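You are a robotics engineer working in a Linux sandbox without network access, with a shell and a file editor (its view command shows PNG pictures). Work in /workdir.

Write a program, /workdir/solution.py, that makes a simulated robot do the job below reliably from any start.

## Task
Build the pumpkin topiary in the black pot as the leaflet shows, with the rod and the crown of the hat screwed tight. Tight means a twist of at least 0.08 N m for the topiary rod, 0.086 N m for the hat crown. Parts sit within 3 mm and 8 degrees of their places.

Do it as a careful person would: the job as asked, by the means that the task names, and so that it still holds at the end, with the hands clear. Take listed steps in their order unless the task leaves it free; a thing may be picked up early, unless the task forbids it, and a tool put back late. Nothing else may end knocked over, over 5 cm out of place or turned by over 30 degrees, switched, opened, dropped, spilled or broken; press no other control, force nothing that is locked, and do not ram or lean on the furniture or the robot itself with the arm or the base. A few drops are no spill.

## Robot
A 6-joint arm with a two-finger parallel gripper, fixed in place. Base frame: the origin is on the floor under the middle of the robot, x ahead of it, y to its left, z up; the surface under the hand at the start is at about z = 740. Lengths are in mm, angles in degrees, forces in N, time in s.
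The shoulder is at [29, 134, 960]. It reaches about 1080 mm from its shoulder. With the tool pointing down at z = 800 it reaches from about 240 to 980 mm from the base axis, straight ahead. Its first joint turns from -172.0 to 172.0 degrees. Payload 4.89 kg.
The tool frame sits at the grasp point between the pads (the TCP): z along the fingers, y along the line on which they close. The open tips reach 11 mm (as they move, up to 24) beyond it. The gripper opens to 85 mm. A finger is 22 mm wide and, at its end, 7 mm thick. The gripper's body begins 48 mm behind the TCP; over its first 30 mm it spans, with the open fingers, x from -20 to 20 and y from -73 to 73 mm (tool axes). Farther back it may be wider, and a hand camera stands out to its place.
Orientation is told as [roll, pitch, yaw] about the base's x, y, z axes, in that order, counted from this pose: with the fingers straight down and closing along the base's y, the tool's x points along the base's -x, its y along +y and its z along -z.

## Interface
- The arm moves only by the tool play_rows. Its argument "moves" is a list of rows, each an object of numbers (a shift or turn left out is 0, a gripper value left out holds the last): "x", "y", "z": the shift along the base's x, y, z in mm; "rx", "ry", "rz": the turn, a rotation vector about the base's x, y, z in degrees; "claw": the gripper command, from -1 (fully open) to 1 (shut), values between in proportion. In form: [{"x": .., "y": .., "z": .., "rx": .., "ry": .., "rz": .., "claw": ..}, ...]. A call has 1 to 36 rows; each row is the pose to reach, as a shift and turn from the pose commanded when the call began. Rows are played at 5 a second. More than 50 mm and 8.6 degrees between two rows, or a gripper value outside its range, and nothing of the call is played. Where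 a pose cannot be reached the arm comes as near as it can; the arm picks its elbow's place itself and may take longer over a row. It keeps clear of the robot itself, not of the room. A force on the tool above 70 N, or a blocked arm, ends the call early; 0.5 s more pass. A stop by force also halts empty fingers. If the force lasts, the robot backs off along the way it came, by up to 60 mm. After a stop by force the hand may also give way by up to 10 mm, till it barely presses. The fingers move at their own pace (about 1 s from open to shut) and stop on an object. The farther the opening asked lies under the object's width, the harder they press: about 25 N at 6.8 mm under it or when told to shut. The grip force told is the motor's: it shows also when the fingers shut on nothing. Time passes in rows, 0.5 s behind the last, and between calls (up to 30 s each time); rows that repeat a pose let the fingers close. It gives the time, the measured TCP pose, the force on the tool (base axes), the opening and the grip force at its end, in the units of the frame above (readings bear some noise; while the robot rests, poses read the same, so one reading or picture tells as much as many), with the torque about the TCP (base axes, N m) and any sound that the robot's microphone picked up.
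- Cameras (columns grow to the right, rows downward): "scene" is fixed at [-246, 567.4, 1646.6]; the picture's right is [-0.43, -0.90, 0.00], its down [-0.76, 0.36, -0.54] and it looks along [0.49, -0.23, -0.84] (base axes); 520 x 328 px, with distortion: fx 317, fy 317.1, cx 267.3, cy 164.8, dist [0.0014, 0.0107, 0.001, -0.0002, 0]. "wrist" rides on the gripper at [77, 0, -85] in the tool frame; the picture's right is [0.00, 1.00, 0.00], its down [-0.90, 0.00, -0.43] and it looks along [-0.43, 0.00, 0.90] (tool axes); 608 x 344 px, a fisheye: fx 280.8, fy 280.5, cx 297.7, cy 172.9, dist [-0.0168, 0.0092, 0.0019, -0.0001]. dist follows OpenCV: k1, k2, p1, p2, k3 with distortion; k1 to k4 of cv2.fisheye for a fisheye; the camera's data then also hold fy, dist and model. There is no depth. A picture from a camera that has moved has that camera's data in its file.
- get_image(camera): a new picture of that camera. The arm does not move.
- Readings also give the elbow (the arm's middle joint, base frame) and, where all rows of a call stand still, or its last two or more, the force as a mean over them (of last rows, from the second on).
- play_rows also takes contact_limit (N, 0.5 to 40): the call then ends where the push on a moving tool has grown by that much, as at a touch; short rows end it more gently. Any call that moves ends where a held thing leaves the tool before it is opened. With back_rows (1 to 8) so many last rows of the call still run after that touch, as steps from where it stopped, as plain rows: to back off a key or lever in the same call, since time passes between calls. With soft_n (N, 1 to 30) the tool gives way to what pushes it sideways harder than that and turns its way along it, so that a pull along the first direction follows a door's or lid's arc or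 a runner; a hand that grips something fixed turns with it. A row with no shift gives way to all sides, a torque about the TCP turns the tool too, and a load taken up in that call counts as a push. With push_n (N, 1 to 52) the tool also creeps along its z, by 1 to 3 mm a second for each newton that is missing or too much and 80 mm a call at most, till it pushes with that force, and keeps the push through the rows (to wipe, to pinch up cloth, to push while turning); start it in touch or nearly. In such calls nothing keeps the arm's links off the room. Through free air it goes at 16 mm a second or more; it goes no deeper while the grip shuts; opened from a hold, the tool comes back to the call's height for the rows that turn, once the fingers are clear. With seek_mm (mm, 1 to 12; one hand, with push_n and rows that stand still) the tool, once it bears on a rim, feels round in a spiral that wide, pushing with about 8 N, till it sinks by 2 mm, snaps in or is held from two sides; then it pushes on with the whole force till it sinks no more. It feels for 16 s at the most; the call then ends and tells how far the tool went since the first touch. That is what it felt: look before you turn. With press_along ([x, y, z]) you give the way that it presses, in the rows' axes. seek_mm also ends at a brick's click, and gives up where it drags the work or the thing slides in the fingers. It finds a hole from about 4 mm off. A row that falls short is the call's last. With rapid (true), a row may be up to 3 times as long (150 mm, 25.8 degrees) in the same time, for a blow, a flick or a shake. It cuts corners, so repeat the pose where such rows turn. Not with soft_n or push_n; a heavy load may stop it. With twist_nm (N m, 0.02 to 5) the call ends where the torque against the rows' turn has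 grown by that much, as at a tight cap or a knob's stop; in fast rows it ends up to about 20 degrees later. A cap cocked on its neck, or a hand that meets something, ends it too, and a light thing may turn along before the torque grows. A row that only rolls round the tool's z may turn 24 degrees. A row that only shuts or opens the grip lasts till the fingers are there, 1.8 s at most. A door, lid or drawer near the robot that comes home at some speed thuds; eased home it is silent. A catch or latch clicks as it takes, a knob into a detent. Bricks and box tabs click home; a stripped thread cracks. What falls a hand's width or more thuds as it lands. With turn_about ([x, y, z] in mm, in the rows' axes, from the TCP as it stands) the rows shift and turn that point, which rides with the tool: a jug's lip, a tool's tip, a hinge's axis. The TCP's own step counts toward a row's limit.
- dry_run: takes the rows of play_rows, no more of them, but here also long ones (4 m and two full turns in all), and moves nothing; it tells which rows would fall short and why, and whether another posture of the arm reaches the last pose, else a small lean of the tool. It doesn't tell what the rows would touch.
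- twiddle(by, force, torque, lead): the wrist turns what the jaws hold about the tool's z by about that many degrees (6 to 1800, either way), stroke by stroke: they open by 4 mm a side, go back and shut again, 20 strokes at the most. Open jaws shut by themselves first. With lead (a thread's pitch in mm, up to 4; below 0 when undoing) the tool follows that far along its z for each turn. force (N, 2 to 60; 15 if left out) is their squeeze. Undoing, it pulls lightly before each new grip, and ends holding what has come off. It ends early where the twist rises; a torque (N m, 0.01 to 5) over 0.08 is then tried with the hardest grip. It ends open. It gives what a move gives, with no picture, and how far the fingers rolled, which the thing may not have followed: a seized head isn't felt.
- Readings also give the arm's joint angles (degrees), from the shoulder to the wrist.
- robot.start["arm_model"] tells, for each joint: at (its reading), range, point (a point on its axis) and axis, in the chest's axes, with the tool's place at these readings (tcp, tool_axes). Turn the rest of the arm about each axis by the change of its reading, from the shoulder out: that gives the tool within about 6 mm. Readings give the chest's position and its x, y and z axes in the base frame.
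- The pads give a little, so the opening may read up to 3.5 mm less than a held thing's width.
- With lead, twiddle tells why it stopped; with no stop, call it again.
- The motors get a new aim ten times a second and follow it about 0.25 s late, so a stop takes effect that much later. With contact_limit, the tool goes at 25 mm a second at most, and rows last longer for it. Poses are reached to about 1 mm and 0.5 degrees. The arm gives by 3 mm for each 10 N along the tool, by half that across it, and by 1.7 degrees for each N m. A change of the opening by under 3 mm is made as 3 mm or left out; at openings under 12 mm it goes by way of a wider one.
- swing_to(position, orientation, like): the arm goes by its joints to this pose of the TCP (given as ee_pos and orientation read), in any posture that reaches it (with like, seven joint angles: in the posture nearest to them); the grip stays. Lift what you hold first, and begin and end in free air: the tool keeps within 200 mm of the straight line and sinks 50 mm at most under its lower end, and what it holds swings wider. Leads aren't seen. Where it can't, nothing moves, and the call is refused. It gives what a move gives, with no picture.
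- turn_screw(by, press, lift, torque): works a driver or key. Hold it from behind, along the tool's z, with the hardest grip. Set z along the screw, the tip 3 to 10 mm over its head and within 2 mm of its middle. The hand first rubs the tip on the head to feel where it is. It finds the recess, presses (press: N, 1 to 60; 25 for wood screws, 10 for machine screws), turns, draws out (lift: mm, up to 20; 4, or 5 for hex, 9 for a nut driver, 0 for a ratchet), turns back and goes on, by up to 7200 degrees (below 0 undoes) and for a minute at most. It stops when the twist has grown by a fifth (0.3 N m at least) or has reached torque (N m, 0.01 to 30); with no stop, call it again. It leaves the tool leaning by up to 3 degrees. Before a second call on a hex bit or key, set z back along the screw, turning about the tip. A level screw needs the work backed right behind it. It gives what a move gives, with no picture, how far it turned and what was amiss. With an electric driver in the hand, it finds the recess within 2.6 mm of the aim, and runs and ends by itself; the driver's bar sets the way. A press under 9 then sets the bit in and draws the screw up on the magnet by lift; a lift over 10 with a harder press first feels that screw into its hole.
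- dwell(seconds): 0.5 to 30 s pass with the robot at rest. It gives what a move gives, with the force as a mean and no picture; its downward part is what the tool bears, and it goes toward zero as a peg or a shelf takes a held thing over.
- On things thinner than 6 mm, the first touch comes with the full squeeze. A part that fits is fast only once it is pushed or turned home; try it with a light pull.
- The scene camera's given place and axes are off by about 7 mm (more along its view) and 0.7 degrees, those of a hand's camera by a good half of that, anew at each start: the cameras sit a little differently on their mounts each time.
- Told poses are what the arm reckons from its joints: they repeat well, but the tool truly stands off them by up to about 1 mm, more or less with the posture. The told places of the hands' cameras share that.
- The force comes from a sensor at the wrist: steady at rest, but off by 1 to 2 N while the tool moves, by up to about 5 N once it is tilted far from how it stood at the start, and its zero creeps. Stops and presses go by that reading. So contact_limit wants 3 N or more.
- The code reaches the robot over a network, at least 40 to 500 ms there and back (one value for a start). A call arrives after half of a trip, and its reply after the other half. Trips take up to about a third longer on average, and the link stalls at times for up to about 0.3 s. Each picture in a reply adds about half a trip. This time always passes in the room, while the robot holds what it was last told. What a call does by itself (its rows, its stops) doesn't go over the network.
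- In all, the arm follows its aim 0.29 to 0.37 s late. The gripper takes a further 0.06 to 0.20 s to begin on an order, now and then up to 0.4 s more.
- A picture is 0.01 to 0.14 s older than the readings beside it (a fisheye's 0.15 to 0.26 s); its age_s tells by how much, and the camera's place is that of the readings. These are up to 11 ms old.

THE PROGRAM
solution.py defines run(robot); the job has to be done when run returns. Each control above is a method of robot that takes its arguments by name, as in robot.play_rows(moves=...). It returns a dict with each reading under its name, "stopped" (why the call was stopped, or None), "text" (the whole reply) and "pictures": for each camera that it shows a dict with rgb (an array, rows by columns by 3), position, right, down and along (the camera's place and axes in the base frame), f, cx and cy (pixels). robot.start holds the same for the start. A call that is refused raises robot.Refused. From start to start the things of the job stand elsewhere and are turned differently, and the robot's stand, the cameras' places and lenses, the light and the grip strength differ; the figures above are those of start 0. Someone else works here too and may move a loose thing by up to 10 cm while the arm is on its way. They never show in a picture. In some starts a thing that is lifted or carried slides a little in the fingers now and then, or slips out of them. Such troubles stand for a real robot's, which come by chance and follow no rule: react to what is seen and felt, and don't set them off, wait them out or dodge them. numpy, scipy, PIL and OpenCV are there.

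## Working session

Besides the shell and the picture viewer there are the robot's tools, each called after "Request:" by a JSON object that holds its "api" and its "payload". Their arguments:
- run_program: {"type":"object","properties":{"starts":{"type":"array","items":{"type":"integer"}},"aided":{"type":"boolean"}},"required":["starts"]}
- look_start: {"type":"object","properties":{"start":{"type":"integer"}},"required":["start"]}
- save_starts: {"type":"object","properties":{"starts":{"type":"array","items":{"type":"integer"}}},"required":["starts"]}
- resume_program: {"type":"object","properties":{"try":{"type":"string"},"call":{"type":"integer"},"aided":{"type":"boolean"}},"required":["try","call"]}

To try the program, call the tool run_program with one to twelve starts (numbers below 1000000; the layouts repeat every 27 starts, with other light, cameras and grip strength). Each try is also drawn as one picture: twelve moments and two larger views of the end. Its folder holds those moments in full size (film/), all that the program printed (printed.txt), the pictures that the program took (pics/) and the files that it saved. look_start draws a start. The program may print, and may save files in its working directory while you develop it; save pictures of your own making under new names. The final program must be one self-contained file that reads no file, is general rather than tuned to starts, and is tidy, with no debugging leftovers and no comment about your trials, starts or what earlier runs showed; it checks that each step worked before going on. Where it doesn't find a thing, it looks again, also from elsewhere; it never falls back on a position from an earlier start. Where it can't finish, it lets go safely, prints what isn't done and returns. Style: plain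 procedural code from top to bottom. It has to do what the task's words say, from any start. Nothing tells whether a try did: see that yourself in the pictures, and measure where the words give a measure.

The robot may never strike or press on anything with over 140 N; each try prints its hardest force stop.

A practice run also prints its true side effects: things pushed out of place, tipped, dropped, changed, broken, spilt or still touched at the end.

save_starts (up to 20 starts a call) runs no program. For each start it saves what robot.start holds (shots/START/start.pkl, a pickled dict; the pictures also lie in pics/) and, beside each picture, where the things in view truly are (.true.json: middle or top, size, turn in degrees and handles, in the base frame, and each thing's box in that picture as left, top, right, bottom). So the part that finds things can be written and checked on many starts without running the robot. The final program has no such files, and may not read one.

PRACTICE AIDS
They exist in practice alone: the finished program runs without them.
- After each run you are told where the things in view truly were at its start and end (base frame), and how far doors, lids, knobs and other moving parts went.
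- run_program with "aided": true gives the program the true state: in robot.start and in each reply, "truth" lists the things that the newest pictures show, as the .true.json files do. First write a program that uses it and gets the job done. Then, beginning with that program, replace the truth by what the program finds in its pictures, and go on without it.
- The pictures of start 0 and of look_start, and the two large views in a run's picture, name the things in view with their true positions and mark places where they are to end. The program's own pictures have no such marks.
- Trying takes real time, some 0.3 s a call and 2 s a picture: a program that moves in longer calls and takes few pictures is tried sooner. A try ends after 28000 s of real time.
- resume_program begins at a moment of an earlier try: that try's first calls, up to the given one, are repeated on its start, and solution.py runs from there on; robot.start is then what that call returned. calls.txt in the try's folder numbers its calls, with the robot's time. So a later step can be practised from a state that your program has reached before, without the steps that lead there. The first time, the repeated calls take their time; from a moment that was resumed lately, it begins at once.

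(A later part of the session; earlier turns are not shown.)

```bash
cd /workdir; cat dev/p2_fit.py dev/p3_find.py
```

```text
# ---------------------------------------------------------------- camera

def view_of(picture):
    light = cv2.GaussianBlur((picture['rgb'].astype(np.float32) + 4) ** GAMMA, (0, 0), 0.7)
    return dict(picture, rgb=light, tones=tones(np.log(light)), jaws_open=state['load'] is None,
                axes=np.column_stack([picture['right'], picture['down'], picture['along']]))


def snapshot():
    reply = state['robot'].get_image(camera='wrist')
    dev_shot(reply)  #DEV
    return view_of(reply['pictures']['wrist'])


def camera_of(view):
    """The wrist camera's true place and axes, corrected for how it sits on its mount."""
    return view['position'] + view['axes'] @ state['mount'][0], view['axes'] @ state['mount'][1]


def project(view, points):
    eye, axes = camera_of(view)
    x, y, z = np.moveaxis((points - eye) @ axes, -1, 0)
    radius = np.hypot(x, y) + 1e-9
    angle = np.arctan2(radius, z)
    scale = state['mount'][2] * angle * np.polyval(np.r_[view['dist'][::-1], 1.0], angle ** 2) / radius
    return np.stack([view['cx'] + view['f'] * scale * x, view['cy'] + view['fy'] * scale * y], -1)


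def in_sight(view, pixels):
    u, v = pixels[..., 0], pixels[..., 1]
    return open_sight(u, v) if view['jaws_open'] else (v > 2) & (v < 340) & (np.hypot(u - 298, v - 173) < 292)


def sample(image, pixels):
    u, v = np.moveaxis(pixels.astype(np.float32), -1, 0)
    return cv2.remap(image, u, v, cv2.INTER_LINEAR, borderMode=cv2.BORDER_REPLICATE)


def tones(logs):
    """Redness, yellowness and brightness from the logarithms of red, green and blue light."""
    red, green, blue = np.moveaxis(logs, -1, 0) / GAMMA
    return red - green, (red + green) / 2 - blue, (red + green + blue) / 3


# ---------------------------------------------------------------- fitting outlines to edges
# A shape is a list of pieces: points, with the surface's normals if they form a fixed line.

def circle(radius, height, x=0.0, count=40):
    angles = np.arange(count) * 2 * math.pi / count
    return np.column_stack([x + radius * np.cos(angles), radius * np.sin(angles), np.full(count, height)])


def solid(*profile):
    """A convex body turned from (radius, height) pairs; its silhouette is what shows."""
    return np.vstack([circle(r, h) for r, h in profile]), None


def rim(radius, height, facing, x=0.0, count=24):
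    """A circle on an end face that looks up (1) or down (-1)."""
    return circle(radius, height, x, count), np.tile(facing * UP, (count, 1))


def band(radius, height, slope):
    """The line between two colours on a cone's side."""
    return circle(radius, height), circle(math.cos(math.radians(slope)), math.sin(math.radians(slope)))


def barrel(radius, half, taper):
    """A bored part that is the same at both ends."""
    side = [(radius * (1 - taper * abs(f) ** 3), half * f) for f in (-1, -0.8, -0.5, 0, 0.5, 0.8, 1)]
    return [solid(*side), rim(8, half, 1), rim(8, -half, -1)]


def rectangle(corners):
    points = np.vstack([np.linspace(a, b, 22)[1:-1] for a, b in zip(corners, np.roll(corners, -1, 0))])
    return points, np.tile(UP, (len(points), 1))


def rod_from(height):
    """The rod from a height above its middle up to the end of its stud."""
    stud = [solid((4, max(84, height)), (4, 95.5))]
    return [solid((7, height), (7, 81.5), (4.5, 84))] + stud if height < 80 else stud


SHAPES = {
    'rod': rod_from(-85),
    'pick': [solid((10.5, -10), (11.2, -6), (10.8, 3), (6.8, 18), (3.6, 27), (0.3, 30)), solid((3.5, -30), (3.5, -10)),
             band(10.8, 3, 10), band(6.8, 18, 15)],
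    'crown': [solid((16, -29), (16, -15), (1.2, 29.5)), band(16, -15, 10)],
    'collar': barrel(28.2, 4.9, 0), 'brim': barrel(28.4, 4.2, 0), 'bead': barrel(13.1, 8.8, 0.13),
    'large': barrel(28.6, 22.8, 0.36), 'medium': barrel(25.5, 19.8, 0.33), 'small': barrel(21.2, 17, 0.25),
    'board': [rectangle(np.c_[BOARD_HALF * [[1, 1], [-1, 1], [-1, -1], [1, -1]], np.zeros(4)])],
    'leaflet': [rectangle(LEAFLET_FACE)],
}


def topiary_shape():
    """The pot's top with its free holes, the picks that stand in it and the rod's bare length."""
    placed = [thing for thing in things.values() if 'seat' in thing]
    shape = [rim(60.4, POT_TOP, 1, count=60)]
    shape += [rim(4, POT_TOP, 1, x) for x in (0, PICK_HOLE, -PICK_HOLE) if all(t['seat'][0] != x for t in placed)]
    shape += [(SHAPES[t['kind']][0][0] + t['seat'], None) for t in placed if t['kind'] in ('pick', 'crown')]
    kinds = [thing['kind'] for thing in placed]
    if 'rod' in kinds and 'crown' not in kinds:
        covered = POT_TOP + sum(SIZE[kind][1] for kind in kinds if kind in RINGS)
        shape += [(points + ROD_SEAT * UP, None) for points, _ in rod_from(covered - ROD_SEAT)]
    return shape


def outline(shape, pos, frame, view):
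    """The points of a thing at which a view should show an edge, their pixels and the edges' normals."""
    eye, pieces = camera_of(view)[0], []
    for points, normals in shape:
        points = pos + points @ frame.T
        pixels = project(view, points)
        if normals is None:
            order = cv2.convexHull(pixels.astype(np.float32), returnPoints=False)[:, 0]
            order = np.r_[order, order[0]]
            way = np.r_[0, np.cumsum(np.linalg.norm(np.diff(pixels[order], axis=0), axis=1))]
            steps = np.linspace(0, way[-1], int(np.clip(way[-1] / 2.5, 12, 100)), endpoint=False)
            points = np.column_stack([np.interp(steps, way, points[order, i]) for i in range(3)])
            pixels = project(view, points)
        tangent = np.roll(pixels, -1, 0) - np.roll(pixels, 1, 0)
        across = tangent[:, ::-1] * [1, -1] / (np.linalg.norm(tangent, axis=1)[:, None] + 1e-9)
        shown = in_sight(view, pixels)
        if normals is not None:
            shown &= ((eye - points) * (normals @ frame.T)).sum(1) > 0.25 * np.linalg.norm(eye - pos)
        pieces.append((np.c_[points, pixels, across], shown, normals is None))
    bodies = [piece for piece in pieces if piece[2]]
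    for (front, _, _), (behind, shown, _) in itertools.permutations(bodies, 2):
        shown &= (behind[:, 3:5] @ front[:, 5:].T - (front[:, 3:5] * front[:, 5:]).sum(1)).max(1) > 1
    return np.hsplit(np.vstack([rows[shown] for rows, shown, _ in pieces]), [3, 5])


def nearest_edges(view, pixels, across, reach):
    """How far along each normal the likeliest edge lies, in pixels, and how clear it is (0 to 1)."""
    steps = np.arange(-reach - 1, reach + 1.1, 0.5)
    lines = pixels[:, None] + steps[:, None] * across[:, None]
    along = (across[:, ::-1] * [1, -1])[:, None]
    colours = sum(sample(view['rgb'], lines + side * along) for side in (-1, 0, 1)) / 3
    red, yellow, light = tones((colours[:, 2:] - colours[:, :-2]) / (colours.mean(1, keepdims=True) + 600))
    steep = np.sqrt(light ** 2 + 3 * red ** 2 + yellow ** 2)
    before, middle, after = steep[:, :-2], steep[:, 1:-1], steep[:, 2:]
    steps, rows = steps[2:-2], np.arange(len(pixels))
    clear = (middle >= before) * (middle > after) * middle ** 2 / (middle ** 2 + 0.06 ** 2)
    best = np.argmax(clear * np.sqrt(middle) * np.exp(-(steps / reach) ** 2), 1)
    fine = 0.25 * (before - after) / np.minimum(before + after - 2 * middle, -1e-6)
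    return steps[best] + np.clip(fine[rows, best], -0.25, 0.25), clear[rows, best]


def fit(shape, pos, frame, views, slack, reaches, basis=np.eye(3), calibrate=False):
    """Shift and turn a thing till its outline lies on the edges that the views show.

    The slack gives the likely error of the start along and about the basis's axes; the reaches
    tell how many pixels away edges are sought in each round. With calibrate, the camera's mount
    is corrected too. Returns the pose and the share of the outline that was found.
    """
    spread = np.r_[slack, 2.5, 2.5, 7.0, 0.4, 0.4, 0.4, 0.01] if calibrate else np.array(slack, float)
    moved, share = np.zeros(len(spread)), 0.0
    for reach in reaches:
        slopes, errors, weights = [], [], []
        for view in views:
            points, pixels, across = outline(shape, pos, frame, view)
            if len(points):
                error, weight = nearest_edges(view, pixels, across, reach)
                eye, axes = camera_of(view)
                pull = ((project(view, points + 0.1 * np.eye(3)[:, None]) - pixels) * across).sum(-1).T / 0.1
                slope = [pull @ basis, np.radians(np.cross(points - pos, pull)) @ basis]
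                if calibrate:
                    slope += [-pull @ axes, -np.radians(np.cross(points - eye, pull)) @ axes,
                              ((pixels - [view['cx'], view['cy']]) * across).sum(1, keepdims=True)]
                slopes.append(np.hstack(slope))
                errors.append(error)
                weights.append(weight)
        if not errors:
            return pos, frame, 0.0
        slopes, errors, weights = np.vstack(slopes), np.concatenate(errors), np.concatenate(weights)
        step = np.zeros(len(spread))
        for scale in (1.0, 0.5, 0.3, 0.3):
            trust = weights / (1 + ((errors - slopes @ step) / (scale * reach)) ** 2) ** 2
            step = np.linalg.solve(slopes.T @ (trust[:, None] * slopes) + np.diag(spread ** -2.0),
                                   slopes.T @ (trust * errors) - moved / spread ** 2)
        moved += step
        pos, frame = pos + basis @ step[:3], turn(basis @ step[3:6]) @ frame
        if calibrate:
            offset, tilt, zoom = state['mount']
            state['mount'] = (offset + step[6:9], tilt @ turn(step[9:12]), zoom + step[12])
        share = float(np.mean(weights * np.exp(-((errors - slopes @ step) / 1.2) ** 2)))
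    return pos, frame, share


def best_fit(fits):
    return max(fits, key=lambda result: result[2])


# ---------------------------------------------------------------- colours on a plan of the table

def ramp(value, low, high):
    return np.clip((value - low) / (high - low), 0, 1)


COLOURS = {     # how much a pixel looks like each colour, from its tones relative to the table's grey
    'green': lambda red, yellow, light: ramp(red, -0.09, -0.16) * ramp(yellow, 0.1, 0.2),
    'orange': lambda red, yellow, light: ramp(red, 0.42, 0.55) * ramp(yellow, 0.5, 0.8),
    'yellow': lambda red, yellow, light: ramp(yellow, 0.6, 0.85) * ramp(red, 0, 0.1) * ramp(red, 0.55, 0.42),
    'purple': lambda red, yellow, light: ramp(yellow, -0.2, -0.4),
    'black': lambda red, yellow, light: ramp(light, -0.7, -1.1) * ramp(np.hypot(red, yellow), 0.45, 0.3),
    'white': lambda red, yellow, light: (ramp(red - 0.2 * yellow, 0.01, 0.03) * ramp(np.hypot(red, yellow), 0.22, 0.15)
                                         * ramp(light, -1.0, -0.7)),
    'wood': lambda red, yellow, light: (ramp(yellow, 0.12, 0.22) * ramp(yellow, 0.8, 0.6)
                                        * ramp(red, 0.05, 0.11) * ramp(red, 0.4, 0.3)),
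    'brown': lambda red, yellow, light: ramp(yellow - 0.5 * light, 0.2, 0.8) * ramp(yellow, 0.2, 0.3) * ramp(yellow, 0.9, 0.7),
}


def colour_map(view, colour):
    if colour not in view:
        view[colour] = COLOURS[colour](*(tone - np.float32(grey) for tone, grey in zip(view['tones'], state['grey'])))
    return view[colour]


def cover(image, view, points, value):
    """Paint the silhouette of some points into an image."""
    return cv2.fillConvexPoly(image, cv2.convexHull(project(view, points).round().astype(np.int32)), value)


def blank_out(views, known=(), leaflet=True):
    """Mark in each view the pixels that the fingers, the known things and the leaflet leave free."""
    bodies = []
    for thing in known:
        radius, length = SIZE[thing['kind']]
        bodies.append(thing['pos'] + solid((radius + 2, -length / 2), (radius + 2, length / 2))[0] @ frame_along(thing['axis']).T)
    if leaflet and state['leaflet'] is not None:
        x, y, yaw = state['leaflet']
        bodies.append([x, y, state['table']] + SHAPES['leaflet'][0][0] @ turn([0, 0, yaw]).T)
    for view in views:
        rows, columns = np.indices(view['rgb'].shape[:2])
        view['free'] = in_sight(view, np.dstack([columns, rows])).astype(np.float32)
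        for body in bodies:
            cover(view['free'], view, body, 0)


def level_grid(centre, half, cell):
    steps = cell * np.arange(-round(half / cell), round(half / cell) + 1)
    return np.dstack(np.meshgrid(centre[0] + steps, centre[1] + steps))


def plan_view(views, colour, grid, height):
    """The mean over the views of a colour at a height above the grid, and whether they see it."""
    points = np.dstack([grid, np.zeros(grid.shape[:2]) + height])
    total, seen = 0, 0
    for view in views:
        pixels = project(view, points)
        weight = sample(view['free'], pixels) * ramp(np.linalg.norm(points - view['position'], axis=2), 850, 550)
        total, seen = total + weight * sample(colour_map(view, colour), pixels), seen + weight
    return total / (seen + 0.3), seen / (seen + 0.3)


def contrast(inner, outer):
    return inner / inner.sum() - outer / outer.sum()


def spots(plan, grid, radius, count):
    """The places, with their scores, where a plan is most above its surroundings within a radius."""
    cell, reach = grid[0, 1, 0] - grid[0, 0, 0], 1.3 * radius + 12
    away = np.linalg.norm(level_grid((0, 0), reach, cell), axis=2)
    response = cv2.filter2D(plan, -1, contrast(away < 0.9 * radius, (away > 1.2 * radius + 3) & (away <= reach)))
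    found = []
    for _ in range(count):
        best = np.unravel_index(np.argmax(response), response.shape)
        found.append((grid[best], response[best]))
        response[np.linalg.norm(grid - grid[best], axis=2) < radius + 12] = -1
    return found


def best_place(layers, grid, yaws):
    """Where (x, y, yaw) patterns match plans best, and how well; a layer is a plan and its pattern(x, y)."""
    offsets, options = level_grid((0, 0), 260, grid[0, 1, 0] - grid[0, 0, 0]), []
    for yaw in yaws:
        x, y = np.moveaxis(in_frame(offsets, np.array([0, 0, yaw])), -1, 0)
        response = sum(cv2.filter2D(plan, -1, pattern(x, y), borderType=cv2.BORDER_CONSTANT) for plan, pattern in layers)
        best = np.unravel_index(np.argmax(response), response.shape)
        options.append((np.r_[grid[best], yaw], response[best]))
    return max(options, key=lambda option: option[1])


# ---------------------------------------------------------------- finding things

def fit_level(kind, place, height, views, slack, reaches):
    """Fit a board or the leaflet, given as (x, y, yaw); returns that and the share of the outline found."""
    pos, frame, share = fit(SHAPES[kind], np.r_[place[:2], state['table'] + height], turn([0, 0, place[2]]), views,
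                            [slack, slack, FIXED, FIXED, FIXED, slack / 3], reaches)
    return np.r_[pos[:2], bearing(frame[:, 0])], share


def set_topiary(pos, frame):
    things['pot'] = {'kind': 'pot', 'pos': pos, 'axis': UP, 'frame': frame}
    for thing in things.values():
        if 'seat' in thing:
            thing['pos'] = pos + frame @ thing['seat']


def find_pot(views):
    """Find the pot anywhere in the views by its green top. Returns whether it was there."""
    blank_out(views)
    grid = level_grid(np.mean([view['position'] for view in views], 0), 540, 6)
    plan = plan_view(views, 'green', grid, state['table'] + 2 * POT_TOP)[0]
    (spot, score), = spots(plan, grid, SIZE['pot'][0], 1)
    if score < 0.35:
        return False
    shape, slack = topiary_shape(), [15, 15, FIXED, FIXED, FIXED, 15]
    pos = fit(shape[:1], np.r_[spot, state['table'] + POT_TOP], np.eye(3), views, slack, (10, 6, 3))[0]
    near = bearing(things['pot']['frame'][:, 0]) if 'pot' in things else 0.0
    pos, frame, share = best_fit(fit(shape, pos, turn([0, 0, near + yaw]), views, slack, (4, 2, 2)) for yaw in range(-90, 90, 6))
    note('find_pot %.2f %.2f' % (score, share), pos)  #DEV
    set_topiary(pos, frame)
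    return True


def measure_grey(views):
    """Take the table round the pot as the neutral colour."""
    ring = things['pot']['pos'] + np.vstack([circle(radius, -POT_TOP) for radius in (85, 100, 115, 130)])
    pixels = [project(view, ring) for view in views]
    light = np.vstack([sample(view['rgb'], at[None])[0][in_sight(view, at)] for view, at in zip(views, pixels)])
    state['grey'] = np.median(tones(np.log(light)), axis=1)
    for view in views:
        for colour in COLOURS:
            view.pop(colour, None)


def find_leaflet(views):
    """The leaflet is a sloping sheet of white paper that faces the robot from beyond the pot."""
    pot, layers = things['pot']['pos'], []
    blank_out(views, things.values(), leaflet=False)
    grid = level_grid(pot + 300 * heading(bearing(pot - ARM_BASE)), 480, 8)
    for height in (0, 50, 110, 170):
        row = np.interp(height, LEAFLET_FACE[1:3, 2], LEAFLET_FACE[1:3, 1])
        plan, seen = plan_view(views, 'white', grid, state['table'] + height)

        def pattern(x, y, row=row, foot=height == 0):
            strip, within = (y > row) & (y < row + 17), np.abs(x) < LEAFLET_HALF[0]
            beside = strip & ~within & (np.abs(x) < LEAFLET_HALF[0] + 35)
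            return contrast(strip & within, beside | (foot & within & (y < row) & (y > row - 20)))
        layers.append((plan - 0.3 * seen, pattern))
    place, score = best_place(layers, grid, bearing(pot - ARM_BASE) - 90 + np.arange(-45, 46, 3))
    if score > 0.6:
        state['leaflet'], share = fit_level('leaflet', place, 0, views, 10, (8, 6, 4, 3))
        note('leaflet %.2f %.2f' % (score, share), state['leaflet'], dev_err('leaflet', state['leaflet']))  #DEV


def find_boards(views, grid):
    """The two wooden boards; how well each height's outline fits tells the thick one from the thin one."""
    def pattern(x, y):
        beyond = np.maximum(np.abs(x) - BOARD_HALF[0], np.abs(y) - BOARD_HALF[1])
        return contrast((beyond < 0) & (beyond > -40), (beyond > 4) & (beyond < 24))
    blank_out(views, things.values())
    plan, state['boards'] = plan_view(views, 'wood', grid, state['table'] + 15)[0], []
    for _ in BOARD_HEIGHTS:
        place, score = best_place([(plan, pattern)], grid, range(0, 180, 4))
        plan[(np.abs(in_frame(grid, place)) < BOARD_HALF + 10).all(2)] = 0
        if score > 0.3:
            height, place, share = best_fit((height, *fit_level('board', place, height, views, 8, (7, 5, 3, 2, 2)))
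                                            for height in BOARD_HEIGHTS)
            state['boards'].append(np.r_[place, height])
            note('board %.2f %.2f' % (score, share), state['boards'][-1], dev_err('board', place))  #DEV


# How parts look: the radius of the spot that the first colour makes, and each colour's least share.
LOOKS = {'large': (29, {'orange': 0.6}), 'small': (21, {'purple': 0.6}), 'collar': (27, {'green': 0.6}),
         'brim': (28, {'black': 0.6}), 'crown': (14, {'black': 0.3, 'orange': 0.03}),
         'pick': (9, {'orange': 0.12, 'yellow': 0.08}), 'bead': (13, {'yellow': 0.45}),
         'medium': (25, {'white': 0.4}), 'rod': (7, {'brown': 0.3})}


def resting_poses(kind, spot):
    """The ways, as (middle, axis), in which a part may rest with its coloured spot at a place."""
    radius, length = SIZE[kind]
    floor = np.r_[spot[:2], support_under(spot)]
    if kind == 'rod':
        return [(floor + (length / 2 - 22) * UP, UP)]
    if kind == 'pick':
        lying = [direction(a, 104) for a in range(0, 360, 24)]
        return [(floor + 10 * UP, UP)] + [(floor + 8.8 * UP - 10 * axis, axis) for axis in lying]
    if kind == 'crown':
        return [(floor + length / 2 * UP, UP)] + [(floor + 13 * UP, direction(a, 102)) for a in range(0, 360, 24)]
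    leaning = [(22, 60)] if length < radius else [(24, 60), (48, 36), (72, 30), (92, 30)]
    middle = np.r_[spot[:2], state['table'] + 14] if length < radius else floor + radius * UP
    return [(floor + length / 2 * UP, UP)] + [(middle, direction(a, tilt)) for tilt, step in leaning for a in range(0, 360, step)]


def colour_match(kind, pos, frame, views):
    """How well the colours within a part's silhouette suit it (0 to 1)."""
    masks = [cover(np.zeros(view['rgb'].shape[:2], np.uint8), view, pos + SHAPES[kind][0][0] @ frame.T, 1) for view in views]
    area = max(1, sum(int(mask.sum()) for mask in masks))
    return min(min(1.0, sum((colour_map(view, colour) * mask).sum() for view, mask in zip(views, masks)) / area / least)
               for colour, least in LOOKS[kind][1].items())


def identify(kind, poses, views):
    """Starting from each of some poses, the part that explains the views best, with its score (0 to 1)."""
    middle = poses[0][0]
    views = sorted((view for view in views if in_sight(view, project(view, middle))),
                   key=lambda view: np.linalg.norm(view['position'] - middle))[:5]
    if len(views) < 2:
        return None, 0.0
    slack = [6, 6, 4, 15, 15, 15] if kind != 'rod' else [6, 6, 2, 1, 1, 1]
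    rough = sorted((fit(SHAPES[kind], pos, frame_along(axis), views, slack, (6, 3)) for pos, axis in poses),
                   key=lambda result: -result[2])
    pos, frame, share = best_fit(fit(SHAPES[kind], pos, frame, views, slack, (4, 3, 2, 2)) for pos, frame, _ in rough[:4])
    axis = -frame[:, 2] if frame[2, 2] < 0 and kind in RINGS else frame[:, 2]
    return {'kind': kind, 'pos': pos, 'axis': axis}, share * colour_match(kind, pos, frame, views)


def find_parts(views, grid):
    """Find every part that is not yet on the topiary, the plainest kinds first."""
    for kind, (radius, colours) in LOOKS.items():
        names = [name for name, wanted, _ in STEPS if wanted == kind and name not in things]
        if not names:
            continue
        blank_out(views, things.values())
        rises = {'pick': [14], 'crown': [24], 'rod': [40, 70, 100, 130, 155]}.get(kind, [SIZE[kind][1] / 2 + 3])
        plan = np.mean([plan_view(views, next(iter(colours)), grid, support_under(grid) + rise)[0] for rise in rises], 0)
        found = [identify(kind, resting_poses(kind, spot), views)
                 for spot, score in spots(plan, grid, radius, len(names) + 2) if score > 0.08]
        found.sort(key=lambda option: -option[1])
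        note(kind, ['%.2f' % f[1] for f in found], [dev_err(kind, f[0]['pos']) for f in found[:len(names)] if f[0]])  #DEV
        for thing, score in found:
            apart = thing and all(np.linalg.norm(thing['pos'] - other['pos']) > 18 for other in things.values())
            if names and apart and score > 0.22:
                things[names.pop(0)] = thing


def map_table(views):
    """Find the leaflet, the boards and the loose parts afresh."""
    for name in [name for name, thing in things.items() if name != 'pot' and 'seat' not in thing]:
        del things[name]
    grid = level_grid(things['pot']['pos'], 620, 4)
    if state['leaflet'] is None:
        find_leaflet(views)
    find_boards(views, grid)
    find_parts(views, grid)
```

```bash
cd /workdir; cat dev/p4_look.py dev/devhooks.py dev/build.py dev/env.py dev/x1.py dev/pics.py dev/t1.py
```

```text
# ---------------------------------------------------------------- looking round

def overlook(azimuth, lean, radius=600):
    """A picture of the table from high above."""
    travel(np.r_[ARM_BASE[:2], state['table'] + 360] + radius * heading(azimuth), hand(azimuth, lean))
    return snapshot()


def views_from(poses):
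    """Pictures from those of the poses that the arm can get to."""
    views = []
    for p, R in poses:
        if route(state['aim'], (p, R), state['width'], state['load']):
            travel(p, R)
            views.append(snapshot())
    return views


def on_topiary():
    return ['pot'] + [name for name, thing in things.items() if 'seat' in thing]


def search_pot():
    """Look along the table, from where the hand is, till the pot is found."""
    start = bearing(state['p'] - ARM_BASE)
    for offset in (0, 35, -35, 70, -70):
        if abs(start + offset) < 140 and find_pot([overlook(start + offset, 18)]):
            return
    raise Trouble('the pot is nowhere to be seen')


def calibrate(views, height_slack):
    """Correct the camera's mount, and the table's height, on the pot's top. Returns the share of it found."""
    pos, frame, share = fit(topiary_shape(), things['pot']['pos'], things['pot']['frame'], views,
                            [20, 20, height_slack, FIXED, FIXED, 20], (10, 8, 6, 4, 3, 2, 2), calibrate=True)
    note('calibrate %.2f' % share, state['mount'][0], '%.4f' % state['mount'][2], pos, dev_err('pot', pos))  #DEV
    state['table'] = pos[2] - POT_TOP
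    set_topiary(pos, frame)
    return share


def survey(wanted=None):
    """Map the whole table, and look farther afield if the wanted part is not among what is found."""
    if 'pot' not in things:
        search_pot()
    middle = bearing(things['pot']['pos'] - ARM_BASE)
    sweep = middle + np.linspace(-50, 50, 5) * (1 if bearing(state['p'] - ARM_BASE) < middle else -1)
    views = [overlook(azimuth, 18) for azimuth in sweep] + [overlook(azimuth, -6) for azimuth in sweep[::-1]]
    if not (find_pot(views) or find_pot(views[5:])):
        raise Trouble('the pot is nowhere to be seen')
    measure_grey(views)
    if not state['calibrated']:
        calibrate(views, FIXED)
    map_table(views)
    if wanted and wanted not in things:
        sweep = [azimuth for azimuth in middle + np.linspace(-75, 75, 7) if abs(azimuth) < 145]
        views += [overlook(azimuth, 0, 760) for azimuth in sweep] + [overlook(azimuth, 30, 560) for azimuth in sweep[::-1]]
        map_table(views)
    state['survey'] = views


def calibrate_closely():
    """Calibrate the camera on close views of the pot, from all round and at several slants."""
    top = things['pot']['pos'] + POT_TOP * UP
    azimuth = bearing(top - ARM_BASE)
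    slanted = [hand(azimuth + 90, -30), hand(azimuth, 40), hand(azimuth - 90, -30)]
    views = views_from(viewpoints(top, 4, ['pot']) + [(top - R @ (CAMERA_AT + 190 * CAMERA_AXES[:, 2]), R) for R in slanted])
    before = state['mount'], state['table']
    if not find_pot(views) or calibrate(views, FIXED) < 0.55:
        state['mount'], state['table'] = before
        raise Trouble('the pot is not where it was')
    find_pot(views)
    unmoved = np.linalg.norm(things['pot']['pos'] + POT_TOP * UP - top) < 8
    calibrate(views + state['survey'] * int(unmoved), 1.5)
    state['calibrated'] = True
    map_table(state['survey'] + views)


def measure_topiary():
    """Measure from all round where the topiary stands, following it if it was moved. Returns the views."""
    for _ in range(3):
        pot = things['pot']
        target = pot['pos'] + (160 if 'seat' in things.get('rod', {}) else POT_TOP) * UP
        views = views_from(viewpoints(target, 3, on_topiary()))
        pos, frame, share = fit(topiary_shape(), pot['pos'], pot['frame'], views,
                                [5, 5, FIXED, FIXED, FIXED, 5], (8, 5, 3, 2, 2))
        note('topiary %.2f' % share, len(views), pos - pot['pos'], dev_err('pot', pos))  #DEV
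        if share > 0.4 and len(views) > 1:
            set_topiary(pos, frame)
            return views
        if not (views and find_pot(views)):
            search_pot()
    raise Trouble('the pot cannot be made out')


def is_seated(kind, seat, views):
    """Whether the views show a part of this kind in its seat."""
    place = things['pot']['pos'] + things['pot']['frame'] @ seat
    pos, frame, share = fit(SHAPES[kind], place, np.eye(3), views, [1, 1, 3, 2, 2, FIXED], (5, 3, 2, 2))
    match = colour_match(kind, pos, frame, views)
    note('seated', kind, '%.2f %.2f' % (share, match), pos - place, tilt_of(frame[:, 2]), dev_err(kind, pos))  #DEV
    return share * match > 0.2 and np.linalg.norm(pos - place) < 3


def settle(thing, views):
    """Refine a part's pose; one that stands flat on its support is made to do so exactly."""
    kind, pos, frame = thing['kind'], thing['pos'], frame_along(thing['axis'])
    pos, frame, _ = fit(SHAPES[kind], pos, frame, views, [3, 3, 3, 5, 5, 5], (3, 2, 2))
    flat = support_under(pos) + SIZE[kind][1] / 2 - {'pick': 20, 'rod': 22}.get(kind, 0)
    if tilt_of(frame[:, 2]) < 6 and abs(pos[2] - flat) < 2.5:
        pos, frame, _ = fit(SHAPES[kind], np.r_[pos[:2], flat], np.eye(3), views, [3, 3] + [FIXED] * 4, (3, 2, 2))
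    thing.update(pos=pos, axis=frame[:, 2])


def locate(name):
    """Measure a loose part, and the board near it, from close by. Returns the views."""
    if name not in things:
        raise Trouble('the %s is nowhere to be seen' % name)
    old = things[name]
    kind = old['kind']
    views = views_from(viewpoints(old['pos'] + (50 * old['axis'] if kind == 'rod' else 0), 4, [name]))
    thing, score = identify(kind, [(old['pos'], old['axis'])] + resting_poses(kind, old['pos']), views)
    if score < 0.25:
        note('locate', name, score)  #DEV
        raise Trouble('the %s is not where it was' % name)
    for board in state['boards']:
        if (np.abs(in_frame(thing['pos'], board)) < BOARD_HALF + 70).all():
            place, share = fit_level('board', board[:3], board[3], views, 2, (4, 3, 2, 2))
            if share > 0.3:
                board[:3] = place
    settle(thing, views)
    note('locate', name, len(views), score, tilt_of(thing['axis']), dev_err(kind, thing['pos']))  #DEV
    things[name] = thing
    return views


import time as _time
_NAMES={'pot':'topiary pot','collar':'leaf collar','large':'large bored','bead':'spacer bead','medium':'medium bored','small':'small bored','brim':'hat brim','pick':'candy corn','rod':'topiary rod','crown':'hat crown','board':'board','leaflet':'leaflet'}
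_dev={'n':0,'truth':{}, 't0':_time.time()}
def _fmt(x):
    if isinstance(x,np.ndarray): return '['+' '.join('%.1f'%v for v in x.ravel())+']'
    if isinstance(x,(list,tuple)): return '('+' '.join(_fmt(v) for v in x)+')'
    if isinstance(x,(float,np.floating)): return '%.2f'%x
    return str(x)
def note(*a):
    print('%4.0f #%d'%(state.get('reply',{}).get('time_s',0),_dev['n']),*[_fmt(x) for x in a],flush=True)
def dev_shot(reply):
    _dev['n']+=1
    T=reply.get('truth') or []
    for n in {t['name'] for t in T}:
        new=[t for t in T if t['name']==n]; old=_dev['truth'].get(n,[])
        if len(new)==1 and ('pick' in n or 'bead' in n) and old:
            new=new+sorted(old,key=lambda t:-np.linalg.norm(np.subtract(t['centre'],new[0]['centre'])))[:1]
        _dev['truth'][n]=new
def dev_true(kind,pos):
    c=[t for n,l in _dev['truth'].items() if _NAMES[kind] in n for t in l]
    return min(c,key=lambda t:np.linalg.norm(np.array(t['centre'][:2])-pos[:2])) if c else None
def dev_err(kind,pos):
    t=dev_true(kind,pos)
    if t is None: return ''
    if kind in('board','leaflet'): return 'err'+_fmt(np.r_[pos[:2]-t['centre'][:2],(pos[2]-t['yaw']+90)%180-90])
    return 'err'+_fmt(pos-t['centre'])+'t%d'%t['tilt']
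import sys
parts=['p1_motion.py','p2_fit.py','p3_find.py','p4_look.py','p5_task.py']
text=''.join(open('/workdir/dev/'+p).read() for p in parts)
if len(sys.argv)>1 and sys.argv[1]=='final':
    text=''.join(l for l in text.splitlines(True) if not l.rstrip().endswith('#DEV'))
else:
    text+=open('/workdir/dev/devhooks.py').read()
compile(text,'solution.py','exec')
open('/workdir/solution.py','w').write(text)
print(len(text.splitlines()),'lines')
import sys,os,time,json
sys.path.insert(0,'/workdir/dev')
from lib import *
for part in ('p1_motion.py','p2_fit.py','p3_find.py','p4_look.py','p5_task.py','devhooks.py'):
    exec(compile(open('/workdir/dev/'+part).read(),part,'exec'))
from mont import montage
np.set_printoptions(precision=2,suppress=True,linewidth=200)
def fresh():
    things.clear(); state.clear(); _dev['truth']={}
    state.update(claw=-1.0, load=None, table=740.0, boards=[], leaflet=None, calibrated=False, mount=(np.zeros(3), np.eye(3), 1.0), grey=np.array([0.0, 0.08, 4.9]),width=85.0)
def draw(shape,pos,frame,view,h=55,sc=3,centre=None):
    u,v=project(view,pos if centre is None else centre).round().astype(int)
    im=cv2.copyMakeBorder(np.clip((view['rgb']**(1/2.2)-4)*1.4,0,255).astype(np.uint8)[...,::-1],400,400,400,400,0)[v+400-h:v+400+h,u+400-h:u+400+h]
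    im=cv2.resize(im,None,fx=sc,fy=sc,interpolation=cv2.INTER_CUBIC)
    for x,y in outline(shape,pos,frame,view)[1]:
        cv2.circle(im,(int(round(((x-u+h+0.5)*sc-0.5))),int(round(((y-v+h+0.5)*sc-0.5)))),0,(255,255,0),-1)
    return im

def tru(*names):
    T=state['robot'].get_image(camera='scene')['truth']
    return [(t['name'][8:11],t['centre'],t['yaw']) for t in T if any(n in t['name'] for n in names)]
def run(robot):
    things.clear()
    state.update(robot=robot, claw=0.2, load=None, table=740.0, boards=[], leaflet=None)
    take_readings(robot.start)
    r=take_readings(robot.twiddle(by=1800,force=15,lead=1.25)); print(r['stopped'],r['fingers rolled'],r['time_s'],tru('topiary pot','rod'))
    p,R=state['aim']; q6=state['reply']['joint angles'][-1]
    n=int((q6+50)/20)
    if n>0: play([(p,turn([0,0,20*i])@R) for i in range(1,n+1)]+[(p,turn([0,0,20*n])@R)])
    print('rest',state['reply']['wrist_torque'])
    set_jaws(0); print('shut',state['reply']['wrist_torque'])
    for lim in (0.06,0.06,0.06,0.06,0.06,0.06,0.06,0.06):
        p,R=state['aim']
        rows=[(p,R)]*5+[(p,turn([0,0,-1.0*i])@R) for i in range(1,31)]
        r=take_readings(robot.play_rows(moves=rows_for(rows),push_n=12,twist_nm=lim))
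        print('%.1f'%turn_between(R,state['R'])[2],r['wrist_torque'],r['contact_force'],'%.1f'%state['p'][2],str(r['stopped'])[16:90],*tru('topiary pot','rod'),[v for k,v in r.items() if 'sound' in k or 'heard' in k])
import sys,glob
sys.path.insert(0,'/workdir/dev')
from mont import montage
files=[];labs=[]
for a in sys.argv[2:]:
    run,ns=a.split(':')
    P=sorted(glob.glob(f'/workdir/runs/{run}/pics/*wrist*.png'))
    for n in ns.split(','):
        files.append(P[int(n)-1+(1 if P[0].split('/')[-1].startswith('000') else 0)]); labs.append(run+' '+n)
montage(files,'/workdir/dev/m1.png',cols=int(sys.argv[1]),labels=labs)
from env import *
for s in [int(a) for a in sys.argv[1].split(',')]:
    fresh(); D=load(s); print('\n==',s,end=' '); t0=time.time()
    L=[l for l in D['log'] if l['tag'] in('survey','leaf')]
    for l in L: dev_shot(l)
    V=[view_of(l['pic']) for l in L]; import env; env.note=lambda *a:0
    find_pot(V); measure_grey(V); calibrate(V,FIXED); PV=[view_of(l['pic']) for l in D['log'] if l['tag'].startswith('pot')]; find_pot(PV); calibrate(PV,FIXED); calibrate(PV+V,1.5); map_table(V+[view_of(l['pic']) for l in D['log'] if l['tag'].startswith('pick')]); 
    state['aim']=(L[2]['p'],L[2]['R']); state['p']=L[2]['p']
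    for name,kind,seat in STEPS:
        t0=time.time()
        try:
            assert kind in sys.argv[2]
            settle(things[name],[view_of(l['pic']) for l in D['log'] if l['tag'].startswith(kind) and np.linalg.norm(D['things'][l['tag']]['pos']-things[name]['pos'])<10])
            (p,R,op,ld),direct=plan_grasp(name,seat)
            n=len(placings(ld,things['pot']['pos']+things['pot']['frame']@seat,*way_in(kind),1.0,[name])) if direct else 0
            print('%s t%.0f %s l%s s%.0f o%.0f n%d'%(kind,tilt_of(things[name]['axis']),'' if direct else 'ASIDE',ld.get('lean'),tilt_of(-R[:,2]),op,n),end=' | ',flush=True)
        except AssertionError: pass
        except Exception as e: print('  ',name,repr(e),[(g[0],clearances([(g[1]+h*UP,g[2]) for h in (0,10,25,70)],g[3],skip=[name])) for g in end_grasps(name)][:5])
        things[name]={'kind':kind,'axis':UP,'seat':np.array(seat,float)}; set_topiary(things['pot']['pos'],things['pot']['frame'])
```

View /workdir/start0/pics/000_scene.png

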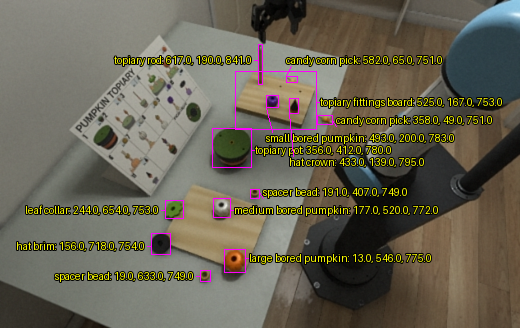

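```bash
cd /workdir; ls runs | tail -8; for d in runs/017* runs/018*; do echo == $d; cut -c1-260 $d/printed.txt | tail -22; done; sed -n 120,142p runs/016_start8/calls.txt | cut -c1-200
```

```text
015_start4
015_start6
015_start8
016_start0
016_start15
016_start8
017_start8
018_start8
== runs/017_start8
192 0.020 [-1.3, 0.5, 0.5] ('pot', [358.0, 327.0, 780.0], 61.0) ('rod', [358.0, 327.0, 908.0], 176.0) 
198 0.130 [0.7, -1.4, 0.5] 
204 0.050 [-0.7, -2.5, 0.6] ('pot', [358.0, 327.0, 780.0], 58.0) ('rod', [358.0, 327.0, 908.0], 173.0) 
210 -0.010 [0.2, 1.2, 0.9] 
216 0.080 [0.6, -2.5, 0.2] ('pot', [359.0, 328.0, 780.0], 53.0) ('rod', [359.0, 329.0, 908.0], 168.0) 
222 0.040 [-1.1, -1.5, 0.7] 
228 -0.010 [1.4, 1.1, 0.6] ('pot', [360.0, 332.0, 780.0], 44.0) ('rod', [360.0, 331.0, 908.0], 159.0) 
234 -0.020 [0.4, -3.8, 1.4] 
240 0.010 [-0.8, 0.5, 0.7] ('pot', [359.0, 332.0, 780.0], 34.0) ('rod', [360.0, 332.0, 908.0], 149.0) 
time_s: 590.0
ee_pos: [363.7, 325.8, 978.6]
orientation: [-0.1, -0.2, -61.6]
contact_force: [-0.8, 0.5, 0.7]
mean force: [-0.94, 0.26, 0.87]
wrist_torque: [0.24, 0.11, 0.01]
grip_width: 14.1
grip_force: 27.3
joint angles: [29.6, -4.2, 0.0, 118.7, 114.4, 90.2, 91.2]
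elbow: [29.9, -9.0, 1384.0]
joints allow a turn about the tool's z of: [80.0, -260.0]
chest position: [0.0, 0.1, 959.7]
chest axes: [[1.0, 0.0, 0.0], [0.0, 1.0, 0.0], [0.0, 0.0, 1.0]]
== runs/018_start8
the grip shut on nothing 369.0 532.4 [('pot', [353.0, 326.0, 782.0], -143.0), ('rod', [352.0, 320.0, 910.0], -27.0)]
rest [0.19, -0.06, -0.02]
shut [0.16, 0.07, -0.03]
-29.8 [0.06, 0.38, -0.02] [3.6, 0.3, 13.2] 952.5  ('pot', [353.0, 326.0, 782.0], -145.0) ('rod', [348.0, 324.0, 910.0], -30.0) []
-30.2 [0.16, 0.12, 0.01] [2.1, -1.3, 3.2] 930.4  ('pot', [352.0, 325.0, 782.0], -147.0) ('rod', [347.0, 325.0, 910.0], -32.0) []
-7.4 [0.22, 0.16, 0.0] [2.6, -2.2, 1.4] 905.0 4: the torque grew by the amount asked; the commanded pose is now the meas ('pot', [352.0, 325.0, 782.0], -148.0) ('rod', [347.0, 327.0, 910.0], -33.0) []
-0.1 [0.18, 0.21, 0.02] [3.0, -1.9, 0.8] 904.7 : the torque grew by the amount asked; the commanded pose is now the measu ('pot', [352.0, 325.0, 781.0], -148.0) ('rod', [348.0, 327.0, 909.0], -33.0) []
-0.1 [0.22, 0.15, 0.05] [2.5, -2.6, 1.7] 904.2 : the torque grew by the amount asked; the commanded pose is now the measu ('pot', [353.0, 325.0, 781.0], -148.0) ('rod', [350.0, 327.0, 909.0], -33.0) []
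-0.7 [0.25, 0.16, 0.04] [2.4, -2.9, 2.1] 903.7 : the torque grew by the amount asked; the commanded pose is now the measu ('pot', [353.0, 325.0, 781.0], -148.0) ('rod', [351.0, 327.0, 909.0], -33.0) []
-0.2 [0.17, 0.16, 0.02] [2.3, -2.4, 2.2] 903.2 : the torque grew by the amount asked; the commanded pose is now the measu ('pot', [353.0, 325.0, 780.0], -148.0) ('rod', [352.0, 326.0, 908.0], -33.0) []
-0.1 [0.18, 0.16, 0.01] [2.3, -1.7, 1.9] 902.9 : the torque grew by the amount asked; the commanded pose is now the measu ('pot', [353.0, 325.0, 780.0], -148.0) ('rod', [353.0, 325.0, 908.0], -33.0) []
120 300.6 s get_image
121 306.6 s play_rows
122 307.1 s get_image
123 309.7 s play_rows
124 314.1 s play_rows
125 316.3 s play_rows
126 318.4 s play_rows
127 319.9 s play_rows
128 320.3 s get_image
129 326.1 s play_rows
130 331.1 s play_rows
131 331.4 s get_image
132 333.6 s play_rows
133 336.3 s play_rows
134 339.5 s play_rows
135 342.5 s play_rows
136 344.4 s play_rows
137 406.1 s twiddle
138 468.1 s twiddle
139 502.0 s twiddle
140 504.8 s play_rows
141 507.2 s play_rows
142 512.7 s play_rows
```

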